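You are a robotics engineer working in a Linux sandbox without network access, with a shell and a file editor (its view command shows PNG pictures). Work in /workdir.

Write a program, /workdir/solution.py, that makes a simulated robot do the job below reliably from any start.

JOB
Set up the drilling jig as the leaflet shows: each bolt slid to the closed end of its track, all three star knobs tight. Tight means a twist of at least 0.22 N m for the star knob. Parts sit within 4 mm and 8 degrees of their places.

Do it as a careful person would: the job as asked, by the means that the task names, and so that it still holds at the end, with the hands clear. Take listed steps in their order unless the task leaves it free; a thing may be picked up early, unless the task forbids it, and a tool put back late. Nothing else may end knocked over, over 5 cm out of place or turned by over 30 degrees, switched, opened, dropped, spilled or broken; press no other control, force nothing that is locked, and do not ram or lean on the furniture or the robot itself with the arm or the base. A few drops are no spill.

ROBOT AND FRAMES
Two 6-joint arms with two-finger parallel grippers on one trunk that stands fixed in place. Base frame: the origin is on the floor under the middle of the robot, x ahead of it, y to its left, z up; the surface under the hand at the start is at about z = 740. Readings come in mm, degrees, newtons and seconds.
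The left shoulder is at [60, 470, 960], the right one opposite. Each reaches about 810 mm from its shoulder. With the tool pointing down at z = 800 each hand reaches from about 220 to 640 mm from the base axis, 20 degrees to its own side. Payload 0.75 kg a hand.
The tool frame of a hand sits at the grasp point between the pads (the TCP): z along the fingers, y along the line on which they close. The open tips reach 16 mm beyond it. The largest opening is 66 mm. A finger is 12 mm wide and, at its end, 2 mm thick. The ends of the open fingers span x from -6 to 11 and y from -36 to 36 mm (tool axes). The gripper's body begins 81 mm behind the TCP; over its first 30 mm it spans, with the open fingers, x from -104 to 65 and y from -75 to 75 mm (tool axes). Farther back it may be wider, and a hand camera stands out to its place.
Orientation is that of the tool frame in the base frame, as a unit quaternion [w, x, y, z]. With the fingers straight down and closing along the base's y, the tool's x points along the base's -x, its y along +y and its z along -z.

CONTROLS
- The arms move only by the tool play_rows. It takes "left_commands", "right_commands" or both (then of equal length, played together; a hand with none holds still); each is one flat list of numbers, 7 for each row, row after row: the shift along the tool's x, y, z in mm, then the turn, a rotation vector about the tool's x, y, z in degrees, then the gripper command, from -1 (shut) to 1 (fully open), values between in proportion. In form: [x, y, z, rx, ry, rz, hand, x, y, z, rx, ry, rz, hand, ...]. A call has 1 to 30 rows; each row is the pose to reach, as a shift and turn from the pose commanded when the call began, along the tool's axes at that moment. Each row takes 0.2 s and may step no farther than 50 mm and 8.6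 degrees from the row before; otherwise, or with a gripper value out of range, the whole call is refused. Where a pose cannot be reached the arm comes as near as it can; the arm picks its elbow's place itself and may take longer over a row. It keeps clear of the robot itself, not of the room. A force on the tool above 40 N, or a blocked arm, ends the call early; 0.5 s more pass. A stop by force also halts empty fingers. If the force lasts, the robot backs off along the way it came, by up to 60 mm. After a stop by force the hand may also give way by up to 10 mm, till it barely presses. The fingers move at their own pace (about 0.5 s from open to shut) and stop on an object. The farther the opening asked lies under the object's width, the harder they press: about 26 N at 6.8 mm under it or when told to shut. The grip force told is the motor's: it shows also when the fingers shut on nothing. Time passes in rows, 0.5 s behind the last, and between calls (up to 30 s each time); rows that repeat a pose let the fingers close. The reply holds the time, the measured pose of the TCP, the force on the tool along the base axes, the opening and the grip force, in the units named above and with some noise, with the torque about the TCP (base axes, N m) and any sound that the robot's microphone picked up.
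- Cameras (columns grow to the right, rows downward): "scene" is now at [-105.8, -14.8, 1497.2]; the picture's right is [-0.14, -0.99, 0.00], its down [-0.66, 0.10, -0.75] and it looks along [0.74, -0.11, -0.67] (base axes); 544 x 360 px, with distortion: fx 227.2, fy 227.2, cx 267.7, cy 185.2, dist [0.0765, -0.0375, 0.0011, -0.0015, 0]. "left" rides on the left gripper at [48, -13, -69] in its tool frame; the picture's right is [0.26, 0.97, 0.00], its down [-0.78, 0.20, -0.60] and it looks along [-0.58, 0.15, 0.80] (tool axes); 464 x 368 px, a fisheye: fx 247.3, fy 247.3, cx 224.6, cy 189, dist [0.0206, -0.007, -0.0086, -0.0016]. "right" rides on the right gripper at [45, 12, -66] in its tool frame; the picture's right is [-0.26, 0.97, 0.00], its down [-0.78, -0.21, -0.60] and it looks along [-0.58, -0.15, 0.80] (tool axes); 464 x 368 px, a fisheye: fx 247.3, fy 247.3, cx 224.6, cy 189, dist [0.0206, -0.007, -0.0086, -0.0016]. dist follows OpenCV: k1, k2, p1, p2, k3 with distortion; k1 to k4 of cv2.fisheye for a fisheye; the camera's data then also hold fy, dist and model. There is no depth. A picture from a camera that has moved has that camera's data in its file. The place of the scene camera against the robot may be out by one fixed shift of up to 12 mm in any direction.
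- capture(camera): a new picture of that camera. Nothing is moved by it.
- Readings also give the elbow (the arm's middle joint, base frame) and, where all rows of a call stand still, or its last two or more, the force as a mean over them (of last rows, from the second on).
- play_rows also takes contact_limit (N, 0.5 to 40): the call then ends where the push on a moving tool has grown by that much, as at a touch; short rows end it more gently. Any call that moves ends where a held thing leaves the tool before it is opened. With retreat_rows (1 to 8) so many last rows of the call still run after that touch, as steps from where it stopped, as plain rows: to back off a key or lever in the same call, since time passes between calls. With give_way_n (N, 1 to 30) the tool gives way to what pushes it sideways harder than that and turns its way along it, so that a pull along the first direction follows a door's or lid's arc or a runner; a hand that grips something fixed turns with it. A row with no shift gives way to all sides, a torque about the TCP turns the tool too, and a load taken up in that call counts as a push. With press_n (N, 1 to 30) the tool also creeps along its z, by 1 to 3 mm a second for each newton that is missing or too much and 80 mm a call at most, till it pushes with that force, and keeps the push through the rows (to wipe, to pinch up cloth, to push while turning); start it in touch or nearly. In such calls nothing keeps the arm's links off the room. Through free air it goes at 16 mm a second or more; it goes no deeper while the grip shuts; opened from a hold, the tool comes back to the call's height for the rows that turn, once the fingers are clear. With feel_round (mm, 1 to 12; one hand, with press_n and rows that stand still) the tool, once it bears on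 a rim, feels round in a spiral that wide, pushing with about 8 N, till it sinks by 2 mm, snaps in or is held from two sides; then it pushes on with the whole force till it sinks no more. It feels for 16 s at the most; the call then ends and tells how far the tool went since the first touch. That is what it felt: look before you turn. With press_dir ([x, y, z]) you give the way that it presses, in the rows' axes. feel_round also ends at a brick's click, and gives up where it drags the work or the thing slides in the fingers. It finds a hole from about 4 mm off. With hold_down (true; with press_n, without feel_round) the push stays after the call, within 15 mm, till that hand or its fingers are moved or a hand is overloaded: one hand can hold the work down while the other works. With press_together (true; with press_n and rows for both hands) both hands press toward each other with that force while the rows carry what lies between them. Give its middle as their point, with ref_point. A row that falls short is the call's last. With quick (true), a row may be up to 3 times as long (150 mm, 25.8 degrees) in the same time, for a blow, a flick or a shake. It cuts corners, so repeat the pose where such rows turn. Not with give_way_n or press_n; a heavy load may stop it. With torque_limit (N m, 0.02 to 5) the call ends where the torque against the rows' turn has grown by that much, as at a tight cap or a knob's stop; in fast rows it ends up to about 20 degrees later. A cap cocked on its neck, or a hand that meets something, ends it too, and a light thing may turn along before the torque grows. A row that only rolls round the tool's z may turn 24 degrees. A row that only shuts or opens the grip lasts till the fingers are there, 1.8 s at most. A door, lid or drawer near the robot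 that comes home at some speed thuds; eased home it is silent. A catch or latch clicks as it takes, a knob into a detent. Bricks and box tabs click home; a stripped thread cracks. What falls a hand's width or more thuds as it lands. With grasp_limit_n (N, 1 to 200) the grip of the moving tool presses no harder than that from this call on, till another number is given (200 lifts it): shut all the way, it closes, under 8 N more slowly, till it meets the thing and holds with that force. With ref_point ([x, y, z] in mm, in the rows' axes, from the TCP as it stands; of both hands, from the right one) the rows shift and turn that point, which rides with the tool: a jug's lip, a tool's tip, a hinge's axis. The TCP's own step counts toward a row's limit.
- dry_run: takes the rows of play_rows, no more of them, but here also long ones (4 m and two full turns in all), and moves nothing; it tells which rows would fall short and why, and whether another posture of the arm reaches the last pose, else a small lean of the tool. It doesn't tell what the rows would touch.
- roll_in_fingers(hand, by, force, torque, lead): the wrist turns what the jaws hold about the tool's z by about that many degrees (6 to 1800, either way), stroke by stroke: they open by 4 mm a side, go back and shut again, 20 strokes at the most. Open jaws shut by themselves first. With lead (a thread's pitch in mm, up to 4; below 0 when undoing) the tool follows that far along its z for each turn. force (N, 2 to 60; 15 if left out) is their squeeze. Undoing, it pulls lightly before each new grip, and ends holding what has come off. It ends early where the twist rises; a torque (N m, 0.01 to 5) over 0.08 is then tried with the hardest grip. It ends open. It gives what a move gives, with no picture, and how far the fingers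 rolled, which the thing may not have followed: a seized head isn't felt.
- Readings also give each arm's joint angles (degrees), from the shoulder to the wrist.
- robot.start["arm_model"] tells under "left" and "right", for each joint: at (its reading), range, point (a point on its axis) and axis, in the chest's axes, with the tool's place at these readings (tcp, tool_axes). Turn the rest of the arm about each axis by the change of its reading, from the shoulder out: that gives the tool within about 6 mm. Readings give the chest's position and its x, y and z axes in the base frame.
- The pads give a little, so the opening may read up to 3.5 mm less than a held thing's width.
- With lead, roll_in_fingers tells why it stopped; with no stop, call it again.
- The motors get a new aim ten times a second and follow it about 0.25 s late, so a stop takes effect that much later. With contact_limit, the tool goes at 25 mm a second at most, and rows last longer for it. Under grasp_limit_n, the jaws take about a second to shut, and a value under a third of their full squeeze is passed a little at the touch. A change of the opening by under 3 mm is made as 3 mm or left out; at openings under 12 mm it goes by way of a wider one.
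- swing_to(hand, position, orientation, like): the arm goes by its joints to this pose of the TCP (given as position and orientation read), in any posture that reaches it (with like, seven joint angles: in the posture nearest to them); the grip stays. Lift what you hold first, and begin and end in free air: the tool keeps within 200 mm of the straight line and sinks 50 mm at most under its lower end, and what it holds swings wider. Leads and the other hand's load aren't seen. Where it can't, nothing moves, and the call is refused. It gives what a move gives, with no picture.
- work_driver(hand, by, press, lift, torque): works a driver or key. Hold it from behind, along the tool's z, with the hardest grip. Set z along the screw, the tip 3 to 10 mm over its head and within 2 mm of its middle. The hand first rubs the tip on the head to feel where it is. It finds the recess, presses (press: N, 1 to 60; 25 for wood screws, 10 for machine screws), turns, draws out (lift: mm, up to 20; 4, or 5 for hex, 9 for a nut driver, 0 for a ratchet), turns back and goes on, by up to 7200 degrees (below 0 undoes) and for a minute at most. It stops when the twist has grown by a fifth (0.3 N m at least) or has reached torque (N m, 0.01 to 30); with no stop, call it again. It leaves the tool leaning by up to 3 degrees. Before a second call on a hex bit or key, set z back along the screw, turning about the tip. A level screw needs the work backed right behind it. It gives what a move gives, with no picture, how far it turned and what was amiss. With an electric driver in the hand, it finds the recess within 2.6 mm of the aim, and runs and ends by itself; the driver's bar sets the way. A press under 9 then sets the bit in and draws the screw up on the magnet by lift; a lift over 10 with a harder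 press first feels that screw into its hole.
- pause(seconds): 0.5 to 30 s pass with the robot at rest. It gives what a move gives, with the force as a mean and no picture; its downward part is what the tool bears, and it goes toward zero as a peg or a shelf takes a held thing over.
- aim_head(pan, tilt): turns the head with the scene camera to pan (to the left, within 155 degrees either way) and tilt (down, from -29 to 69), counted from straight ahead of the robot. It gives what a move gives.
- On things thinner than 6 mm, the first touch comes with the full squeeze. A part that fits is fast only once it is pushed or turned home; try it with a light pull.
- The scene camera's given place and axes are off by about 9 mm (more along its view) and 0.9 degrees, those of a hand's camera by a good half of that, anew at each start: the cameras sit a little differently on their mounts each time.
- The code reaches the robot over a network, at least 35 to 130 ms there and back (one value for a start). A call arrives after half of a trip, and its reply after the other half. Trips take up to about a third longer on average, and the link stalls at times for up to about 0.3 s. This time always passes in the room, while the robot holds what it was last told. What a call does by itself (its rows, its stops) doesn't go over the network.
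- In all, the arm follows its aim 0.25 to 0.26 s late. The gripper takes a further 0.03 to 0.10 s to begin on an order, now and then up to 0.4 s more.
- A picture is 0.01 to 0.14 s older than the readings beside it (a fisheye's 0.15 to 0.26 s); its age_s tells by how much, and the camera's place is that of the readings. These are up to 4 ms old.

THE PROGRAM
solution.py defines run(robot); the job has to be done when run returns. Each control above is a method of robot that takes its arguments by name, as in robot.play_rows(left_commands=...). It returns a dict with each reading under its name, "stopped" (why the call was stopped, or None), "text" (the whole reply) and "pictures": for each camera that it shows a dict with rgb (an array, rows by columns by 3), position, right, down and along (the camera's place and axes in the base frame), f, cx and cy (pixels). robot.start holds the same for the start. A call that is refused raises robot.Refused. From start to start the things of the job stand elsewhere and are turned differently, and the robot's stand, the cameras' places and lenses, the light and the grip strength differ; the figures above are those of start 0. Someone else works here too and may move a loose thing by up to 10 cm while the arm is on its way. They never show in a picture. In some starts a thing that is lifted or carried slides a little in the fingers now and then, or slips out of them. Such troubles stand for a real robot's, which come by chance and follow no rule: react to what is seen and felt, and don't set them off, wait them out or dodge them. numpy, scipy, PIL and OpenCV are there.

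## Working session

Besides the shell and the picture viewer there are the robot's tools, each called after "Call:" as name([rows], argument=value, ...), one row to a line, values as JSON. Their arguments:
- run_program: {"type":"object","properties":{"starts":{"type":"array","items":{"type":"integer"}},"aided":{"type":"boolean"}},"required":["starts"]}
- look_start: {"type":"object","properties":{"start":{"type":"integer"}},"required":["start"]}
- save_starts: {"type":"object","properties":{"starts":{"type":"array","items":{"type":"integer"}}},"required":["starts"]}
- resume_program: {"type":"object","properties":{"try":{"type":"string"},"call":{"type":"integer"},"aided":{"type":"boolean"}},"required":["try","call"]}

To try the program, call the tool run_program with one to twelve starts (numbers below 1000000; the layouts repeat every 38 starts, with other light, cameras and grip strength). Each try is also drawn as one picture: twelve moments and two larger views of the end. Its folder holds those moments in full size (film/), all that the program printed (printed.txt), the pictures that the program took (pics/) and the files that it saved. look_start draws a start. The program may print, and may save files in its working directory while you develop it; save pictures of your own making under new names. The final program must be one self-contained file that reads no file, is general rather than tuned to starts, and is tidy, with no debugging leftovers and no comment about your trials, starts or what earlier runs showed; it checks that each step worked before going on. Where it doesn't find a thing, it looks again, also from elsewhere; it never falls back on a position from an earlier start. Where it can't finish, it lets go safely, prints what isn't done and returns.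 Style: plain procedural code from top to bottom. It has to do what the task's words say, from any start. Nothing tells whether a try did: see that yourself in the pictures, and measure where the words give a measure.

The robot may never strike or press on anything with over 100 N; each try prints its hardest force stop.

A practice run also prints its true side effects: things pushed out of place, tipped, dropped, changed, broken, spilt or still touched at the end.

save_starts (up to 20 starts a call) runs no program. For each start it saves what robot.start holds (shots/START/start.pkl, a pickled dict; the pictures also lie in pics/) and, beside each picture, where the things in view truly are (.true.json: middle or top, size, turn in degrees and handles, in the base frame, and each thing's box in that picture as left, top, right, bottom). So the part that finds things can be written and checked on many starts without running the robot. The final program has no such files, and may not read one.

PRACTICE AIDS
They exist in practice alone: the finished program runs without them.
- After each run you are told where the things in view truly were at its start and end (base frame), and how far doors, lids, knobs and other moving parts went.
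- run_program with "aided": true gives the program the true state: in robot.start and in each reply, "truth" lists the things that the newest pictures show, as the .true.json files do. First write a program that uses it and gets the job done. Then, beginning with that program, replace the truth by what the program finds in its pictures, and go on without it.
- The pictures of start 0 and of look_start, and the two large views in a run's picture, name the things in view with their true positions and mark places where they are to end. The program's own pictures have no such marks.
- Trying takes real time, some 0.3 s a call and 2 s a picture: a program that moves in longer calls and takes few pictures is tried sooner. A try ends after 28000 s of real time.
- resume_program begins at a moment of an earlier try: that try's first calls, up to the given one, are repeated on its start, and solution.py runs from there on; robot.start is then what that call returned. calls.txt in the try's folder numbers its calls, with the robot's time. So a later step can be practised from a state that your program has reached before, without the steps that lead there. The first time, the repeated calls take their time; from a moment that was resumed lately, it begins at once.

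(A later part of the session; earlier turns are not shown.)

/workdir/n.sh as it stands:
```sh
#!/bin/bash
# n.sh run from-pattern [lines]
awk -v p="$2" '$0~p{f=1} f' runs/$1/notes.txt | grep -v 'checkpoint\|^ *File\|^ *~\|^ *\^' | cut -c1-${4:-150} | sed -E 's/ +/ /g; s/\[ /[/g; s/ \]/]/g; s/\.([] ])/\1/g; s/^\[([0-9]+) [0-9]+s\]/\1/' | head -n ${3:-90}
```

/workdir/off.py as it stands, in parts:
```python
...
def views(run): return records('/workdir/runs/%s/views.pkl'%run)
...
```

```bash
cd /workdir; python -c "
from off import *
v=views('027_start1')[-1]
print([t for t in v['truth'] if t['name']=='star knob'][0])"; ./n.sh 022_start4 'take bolt' 60; echo; tail -n 32 runs/022_start5/notes.txt | cut -c1-150
```

```text
{'name': 'star knob', 'centre': [442.0, 292.0, 767.0], 'size': [39.0, 37.0, 37.0], 'yaw': 83.0, 'tilt': 0, 'foot_top_z': [749.0, 786.0]}
124 take bolt left cost 2.75 grip 40 lean 35.51 to None
127 loose bolt True [501.4 221.1 768.7] moved [0.4 -1.1 -0.8 0.3 -1.4 5] m 0.39 tilt 0.09
132 took True w 6.2
134 load bolt w 6.2 moved [-0 0.1 0.3 -0 -0.3 -0.3] m 0.59
134 base [0.8 0.1 -2.1 -0.1 -0.9 -0.1] m 0.89
138 load bolt w 6.2 moved [-0 -0 -0.3 0 0.1 -0.3] m 0.65
138 base [-0.3 0.6 -0.7 -0 -0.9 0] m 0.84
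138 mouth [0.6 -6.9 3.4 0.9 -0.2 -0.1]
139 enter -5 [-0.5 -5.4 4.7 1.2 0.3 -0]
140 enter -2.5 [-1.1 -3.1 1.6 1.2 0.3 -0.1]
141 enter 0 [0.9 -0.1 2.5 1.4 -0.2 0.1]
142 enter 2.5 [0.5 1.5 2.2 1.1 -0.1 0.2]
143 enter 5 [0.3 2.9 2.8 0.8 -0.1 0.2]
145 base [-1.5 6.6 -1.8 -0 -0.9 -2.3] m 0.83
145 entered [0.2 3.1 6.4 0.2 0.7 2.3]
150 load bolt w 6.2 moved [0 0 -0.1 -0.1 0.2 -0.1] m 0.67
150 base [-0.2 0.4 -1.8 -0 -0.9 -0.1] m 0.85
150 mouth [-0.6 -6.9 6.2 0.6 -0 0.1]
151 enter -5 [1 -7.4 6.3 0.8 -0.3 0.2]
152 enter -2.5 [-0.2 -2.6 4.4 1.1 -0.2 -0.2]
153 enter 0 [-0.8 -0.9 3.6 1 -0.1 -0.2]
154 enter 2.5 [1 2.2 3.7 0.8 -0.2 0.4]
155 enter 5 [0.3 3.2 4 0.4 -0.2 0.2]
157 base [-0.9 6.4 -2 -0.1 -0.9 -2.2] m 0.83
157 entered [0.3 2.9 6.3 0.2 0 2]
162 load bolt w 6.2 moved [-0 0.1 -0.7 -0 0.6 -0.9] m 0.68
162 base [0.6 1.3 -1.4 0.1 -1 -0.1] m 0.83
162 mouth [0.1 -7.7 2.9 0.3 -1.1 -0.6]
163 enter -5 [0.1 -7.7 1.6 0.2 0.1 -0]
164 enter -2.5 [0.1 -3.5 2.9 0.4 0.1 -0]
165 enter 0 [1.2 0.6 0.3 0.6 0 0.2]
166 enter 2.5 [0.6 1.3 0.9 0.2 0.1 0.2]
167 enter 5 [-0.8 3.5 1.6 0 0.2 -0.1]
169 base [-1.6 6.6 -2.1 0 -0.9 -2.4] m 0.82
169 entered [0.8 2.5 3.5 -0.1 0.2 1.9]
174 load bolt w 6.2 moved [-0.1 0 -0.4 -0.1 0.5 -0.6] m 0.69
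174 base [-0.2 1 -2.3 0.1 -0.9 -0.1] m 0.86
174 mouth [0.1 -9.3 7.9 -0.1 -0.6 -0.4]
175 enter -5 [1.2 -4.5 7.4 0.7 -0.3 0]
176 enter -2.5 [1 -2.4 6.1 0.7 -0.2 0.1]
177 enter 0 [1.1 -0.6 6.6 0.3 -0.2 -0]
178 enter 2.5 [1.9 0.7 6 0.2 -0 0.3]
179 enter 5 [-0.1 3.2 6.6 -0.3 0.3 0]
181 base [-1.5 2.2 -2.2 0 -0.9 -1.3] m 0.86
181 entered [-0.5 9.7 6.8 -0.2 0.5 1.3]
186 load bolt w 6.2 moved [-0.2 -0 -0.3 -0.1 0.6 -0.4] m 0.73
186 base [-0.1 0 -2 -0 -0.9 -0] m 0.83
186 mouth [1.6 -5.9 2.6 0.3 -0.7 -0]
187 enter -5 [0.1 -7.6 5.2 0.1 -0 -0.1]
188 enter -2.5 [0.4 -3.2 3.2 0.7 -0.1 0.2]
189 enter 0 [-0.5 -1.7 3.9 0.3 -0 0]
190 enter 2.5 [1 3.5 2.5 0.5 -0.6 -0.2]
191 enter 5 [0.8 3.6 2.6 0.5 -0.6 0.1]
193 base [-1.7 6.5 -2 0 -0.9 -2.3] m 0.85
193 entered [1.7 1.8 3.8 0.2 -0.1 2.2]
198 load bolt w 6.2 moved [-0.2 -0 0.1 -0.1 0.4 0.2] m 0.62
198 base [0.2 0.3 -1.9 0.2 -0.9 -0] m 0.85
198 mouth [-1.2 -8 2.2 0.3 0.4 0.4]
199 enter -5 [0.4 -6.6 1.2 0.4 -0.3 -0.2]
200 enter -2.5 [-0.1 -2.4 0.7 0.5 -0.5 -0.3]

[221 342s]   sink [-0.2 -0.5 22.  -1.3  0.7 -0.3]
[222 343s]   sink [ 0.6  1.9 18.4 -0.7  0.3 -0.1]
[223 344s]   sink [ 0.1  0.8 14.4 -0.6  0.3  0.1]
[224 345s]   sink [ 0.2 -0.1 11.8 -0.9  0.4  0. ]
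[225 345s]   sink [-0.3 -1.6  6.3 -1.5  0.6 -0.2]
[226 346s]   sink [ 0.3  1.2  4.  -1.1  0.6 -0.1]
[227 347s]   sink [ 0.9  2.   3.  -0.7  0.3 -0. ]
[228 348s]   sink [ 0.1  0.8  0.7 -0.7  0.5 -0. ]
[229 348s]   sink [ 0.5  1.2  0.7 -0.7  0.4 -0. ]
[232 351s]  base [-1.2 -0.5  2.4 -0.5  0.3 -0. ] m 0.84
[232 351s]    true backing insert [ 20.4 -41.   20. ] -90 0
[232 351s]    true jig fence [-1.9 46.  42. ] 0 0
[232 351s]    true track bolt [99.5 68.7 38. ] -180 0
[232 351s]    true track bolt [-100.5   67.5   38. ] 0 0
[232 351s] checkpoint d3 cpu 22
[232 351s] TROUBLE no knob can be brought to its place
[232 351s] Traceback (most recent call last):
  File "solution.py", line 1831, in run
    try: arm=fetch(cell,step); break
             ~~~~~^^^^^^^^^^^
  File "solution.py", line 1411, in fetch
    raise Trouble(f"no {step['kind']} can be brought to its place")
<run_path>.Trouble: no knob can be brought to its place

During handling of the above exception, another exception occurred:

Traceback (most recent call last):
  File "solution.py", line 1832, in run
    except Trouble as e: say('TROUBLE',e); take_stock(cell,cell['last seen'])
                                                           ~~~~^^^^^^^^^^^^^
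KeyError: 'last seen'
```

```bash
cd /workdir && grep -h 'place cost\|drag\|entered\|in track\|take \|hover' runs/022_start5/notes.txt | cut -c1-130; echo; grep -h 'place cost\|drag' runs/022_start[146]/notes.txt | cut -c1-130;  grep -h 'entered\|enter 2.5' runs/022_start[16]/notes.txt | cut -c1-130; grep -m3 'true' runs/022_start6/notes.txt;  grep 'true jig f' runs/022_start6/notes.txt | head -3
```

```text
[51 106s] place cost 7.01 staying 124.21
[51 106s] drag [518.2 127.2 740. ] -177.05 -> [385.   87.2 740. ] -147.05
[69 138s]  dragged to [399.   96.2 740. ] -146.81
[69 138s] place cost 3.62 staying 3.31
[69 138s] take insert right cost 4.05 grip 3 lean 4.24 to (array([375.,  20., 766.]), 0)
[81 164s] take insert left cost 0.04 grip 3 lean 0.0 to None
[97 198s]  hover [ 0.3 -0.2  4.   0.1  0.  -0.1]
[109 208s] take bolt left cost 0.12 grip 59 lean 9.64 to None
[128 232s]  entered [-0.4 -9.3 -0.   0.1 -0.4  1.3]
[140 242s]  entered [ -1.1 -14.5   0.8  -0.3   0.4   0.3]
[144 247s]  in track [   0.1 -163.9   -0.    -0.1   -0.4    0.1] 0.53
[159 266s]  in track [-0.   0.5 -0.  -0.1 -0.1 -0. ] 0.52
[160 266s] take bolt left cost 0.0 grip 53 lean 0.38 to None
[180 291s]  entered [ 0.8 18.1  0.9  0.1  0.   0.2]
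[184 297s]  in track [   0.2 -162.2   -0.1   -0.2    0.1    0. ] 0.55
[199 314s]  in track [ 0.1  0.5 -0.1 -0.2  0.2 -0. ] 0.68
[200 314s] take fence right cost 0.83 grip 8 lean 19.57 to None
[216 338s]  hover [ 0.1 -0.   4.3  0.7 -0.4  0.4]

[52 115s] place cost 7.18 staying 243.85
[52 115s] drag [557.2  81.2 740. ] -90.06 -> [412.   61.2 740. ] -100.06
[66 145s]  dragged to [424.2  75.4 740. ] -98.13
[66 145s] place cost 5.44 staying 44.12
[66 145s] drag [424.2  75.4 740. ] -98.13 -> [367.  115.4 740. ] -98.13
[79 170s]  dragged to [370.5 117.2 740. ] -98.26
[79 170s] place cost 4.73 staying 2.99
[52 123s] place cost 9.84 staying 241.32
[52 123s] drag [542.2  46.1 740. ] -7.51 -> [409.  -13.9 740. ] 12.49
[69 153s]  dragged to [416.9 -19.8 740. ] 10.79
[69 153s] place cost 7.5 staying 45.55
[69 153s] drag [416.9 -19.8 740. ] 10.79 -> [424.  -19.8 740. ] 20.79
[85 175s]  dragged to [428.7 -18.  740. ] 18.84
[85 175s] place cost 7.0 staying 6.38
[53 120s] place cost 4.88 staying 83.82
[53 120s] drag [478.3  29.1 740. ] 50.21 -> [415.   29.1 740. ] 50.21
[71 152s]  dragged to [426.4  21.7 740. ] 49.07
[71 152s] place cost 4.62 staying 4.63
[156 294s]   enter 2.5 [-0.4  1.6  1.3  0.1  0.   0.1]
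[159 297s]  entered [ 0.3 13.   0.2 -0.1  0.5 -0.1]
[197 350s]   enter 2.5 [-1.4 -3.7  1.5 -0.3  0.9  0.5]
[200 353s]  entered [  0.3 -13.    1.   -0.2   0.3  -0.2]
[354 845s]   enter 2.5 [ 0.6 -2.5  0.9 -1.7 -0.8 -0. ]
[357 847s]  entered [ -0.2 -15.4   0.6  -1.4  -1.2   0.2]
[141 265s]   enter 2.5 [-0.5 -0.5  2.4 -0.2 -1.7 -0.1]
[144 267s]  entered [ 0.8 15.8  0.1 -0.2 -2.3 -0. ]
[183 322s]   enter 2.5 [-1.7  2.9 -2.  -1.   0.1  0.5]
[186 324s]  entered [-0.2 20.2 -1.8  0.5 -0.5  0.3]
[322 751s]   enter 2.5 [ 2.3  0.3  2.8  0.1 -0.4 -0.2]
[325 754s]  entered [-3.3 -3.7  1.6 -0.1 -0.2  2.6]
[334 763s]   enter 2.5 [0.4 0.5 4.9 0.2 0.4 0.2]
[337 766s]  entered [ -0.4 -19.4   1.7   0.    0.2  -0.9]
[113 216s]    true backing insert [ 20.4 -42.1  20. ] 1 0
[164 292s]    true backing insert [ 20.4 -42.1  21. ] 0 0
[164 292s]    true track bolt [-99.8  67.5  38. ] -180 0
[243 405s]    true jig fence [-1.1 47.5 41. ] 0 1
[274 485s]    true jig fence [-1.1 47.5 41. ] 0 1
[306 726s]    true jig fence [-3.4 44.1 41. ] -1 1
```

```bash
cd /workdir && cat src/e_calibration.py | sed -n 1,108p
```

```text
# ---------------------------------------------------------------- calibration

ATTITUDES = np.array([turn('z', toward) @ turn('y', -lean) @ turn('z', roll - toward) @ DOWN
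                      for lean in (0, 15, 30, 45) for toward in range(0, 360 if lean else 1, 30)
                      for roll in range(0, 360, 15)])


def find_mount(arm):
    """Find where the hand's camera sits from the outline of the fingers in its picture."""
    s = SIDES[arm['side']]
    usual = shift(48, -12.5 * s, -68.5)
    u, _, v = np.linalg.svd([[0.256 * s, -0.7765, -0.5765], [0.967, 0.2065 * s, 0.152 * s], [0, -0.596, 0.803]])
    usual[:3, :3] = u @ v
    view = dict(snap(arm), eye=np.eye(4))
    model = finger_shape(arm['width'], inv(usual))
    fit = max((refine([view], model, shift(z=z), [3, 3, 7, 0.3, 0.3, 0.3], (30, 20, 15, 10, 6, 4, 3, 3), np.eye(4))
               for z in span(18, 6)), key=lambda fit: fit['match'])
    arm['mount'] = usual @ inv(fit['pose'])
    return fit['match']


def viewpoints(arm, point, distance, floor):
    """Tool poses above a floor that show the point between the finger tips, with their strain."""
    camera = spot(arm['mount'])
    seen = camera + distance * unit(np.array([12, 0, 16]) - camera)
    poses = ATTITUDES.copy()
    poses[:, :3, 3] = point - spot(ATTITUDES, *seen)
    cost = strain(arm, poses)
    lowest = apply(poses, gripper_points(FULL_WIDTH))[..., 2].min(1)
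    good = np.isfinite(cost) & (lowest > floor)
    return poses[good], cost[good]


def look_over(cell):
    picture = cell['robot'].capture(camera='scene')['pictures']['scene']
    return develop(picture, given_place(picture))


def in_scene(view, model, middle, yaws):
    """Roughly where a large thing lies, in the scene camera's view."""
    poses = [flat(*middle[:2], yaw, middle[2]) for yaw in yaws]
    return search([view], model, poses, lattice(span(176, 8), span(256, 8), [0]), 6, [20, 20, 3, 0.5, 0.5, 8], 6,
                  (4, 3, 2, 1.5))


def solve_errors(cell):
    """Joint offsets and shoulder shifts of both arms that best explain all sightings of the base."""
    places = np.array(cell['base places'])
    sides = list(SIDES)

    def residuals(x):
        errors, now = x[:18].reshape(2, 9), x[18:].reshape(-1, 3)
        misses = [weight @ gap(true_pose(side, errors[sides.index(side)], q) @ seen, flat(*now[k]))
                  for side, q, seen, weight, k in cell['sightings']]
        return np.r_[np.ravel(misses), (errors / np.repeat([2.5, 8], [6, 3])).ravel(), ((now - places) / [25, 25, 3]).ravel()]

    start = np.r_[np.ravel([cell[side]['errors'] for side in sides]), places.ravel()]
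    x = least_squares(residuals, start, loss='soft_l1', f_scale=2, max_nfev=30).x
    for side, errors in zip(sides, x[:18].reshape(2, 9)):
        cell[side]['errors'] = errors
    cell['base'] = flat(*x[-3:])


def sight_base(cell, arm, rough):
    """Look at the base and let the sighting correct the arm's model."""
    view = snap(arm)
    if rough:
        poses = [cell['base'] @ turn('z', flip + yaw) for flip in (0, 180) for yaw in span(9, 3)]
        fit = search([view], BASE, poses, lattice(span(84, 6), span(84, 6), span(30, 15)), 5,
                     [20, 20, 20, 5, 5, 5], 10, (20, 14, 10, 6, 4, 3, 2, 2))
    else:
        poses = [cell['base'] @ turn('z', yaw) for yaw in span(4, 2)]
        fit = search([view], BASE, poses, lattice(span(21, 3), span(21, 3), span(12, 6)), 3,
                     [10, 10, 10, 3, 3, 3], 5, (14, 10, 6, 4, 3, 2, 2))
    if fit['match'] < 0.55:
        return False
    if gap(cell['base'], fit['pose'])[5] ** 2 > 90 ** 2:
        cell['base places'][-1][2] += 180
    doubt = inv(fit['information'] + 1e-3 * np.eye(6)) + np.diag(np.repeat([0.6, 0.2], 3) ** 2)
    cell['sightings'].append((arm['side'], view['q'], inv(view['tool']) @ fit['pose'],
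                              np.linalg.cholesky(inv(doubt)).T, len(cell['base places']) - 1))
    solve_errors(cell)
    return True


def calibrate(cell, arm, count):
    """Sight the base from postures that differ as much as they can."""
    used = [q for side, q, *_ in cell['sightings'] if side == arm['side']]
    tried = list(used)
    for _ in range(count + 3):
        options = [viewpoints(arm, spot(cell['base'], z=BASE_TOP), distance, TABLE + 80) for distance in (175, 240)]
        poses, cost = (np.concatenate(column) for column in zip(*options))
        cost += 0.03 * np.maximum(apply(poses, gripper_points(FULL_WIDTH))[..., 0].max(1) - cell['base'][0, 3] - 60, 0)
        q = joints_for(arm, poses)
        if used:
            cost -= np.min([norm((q - old) / [20, 25, 30, 50, 30, 150], axis=1) for old in tried], 0)
        else:
            cost += np.abs(q[:, [3, 5]]).sum(1) / 60 + sum(norm(q - old, axis=1) < 25 for old in tried)
        travel(arm, poses[cost.argmin()], TABLE + 130, rest=2)
        tried.append(arm['q'])
        if sight_base(cell, arm, len(used) < 2):
            used.append(arm['q'])
            count -= 1
            if not count:
                return
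    raise Trouble('the base was not recognised')
```

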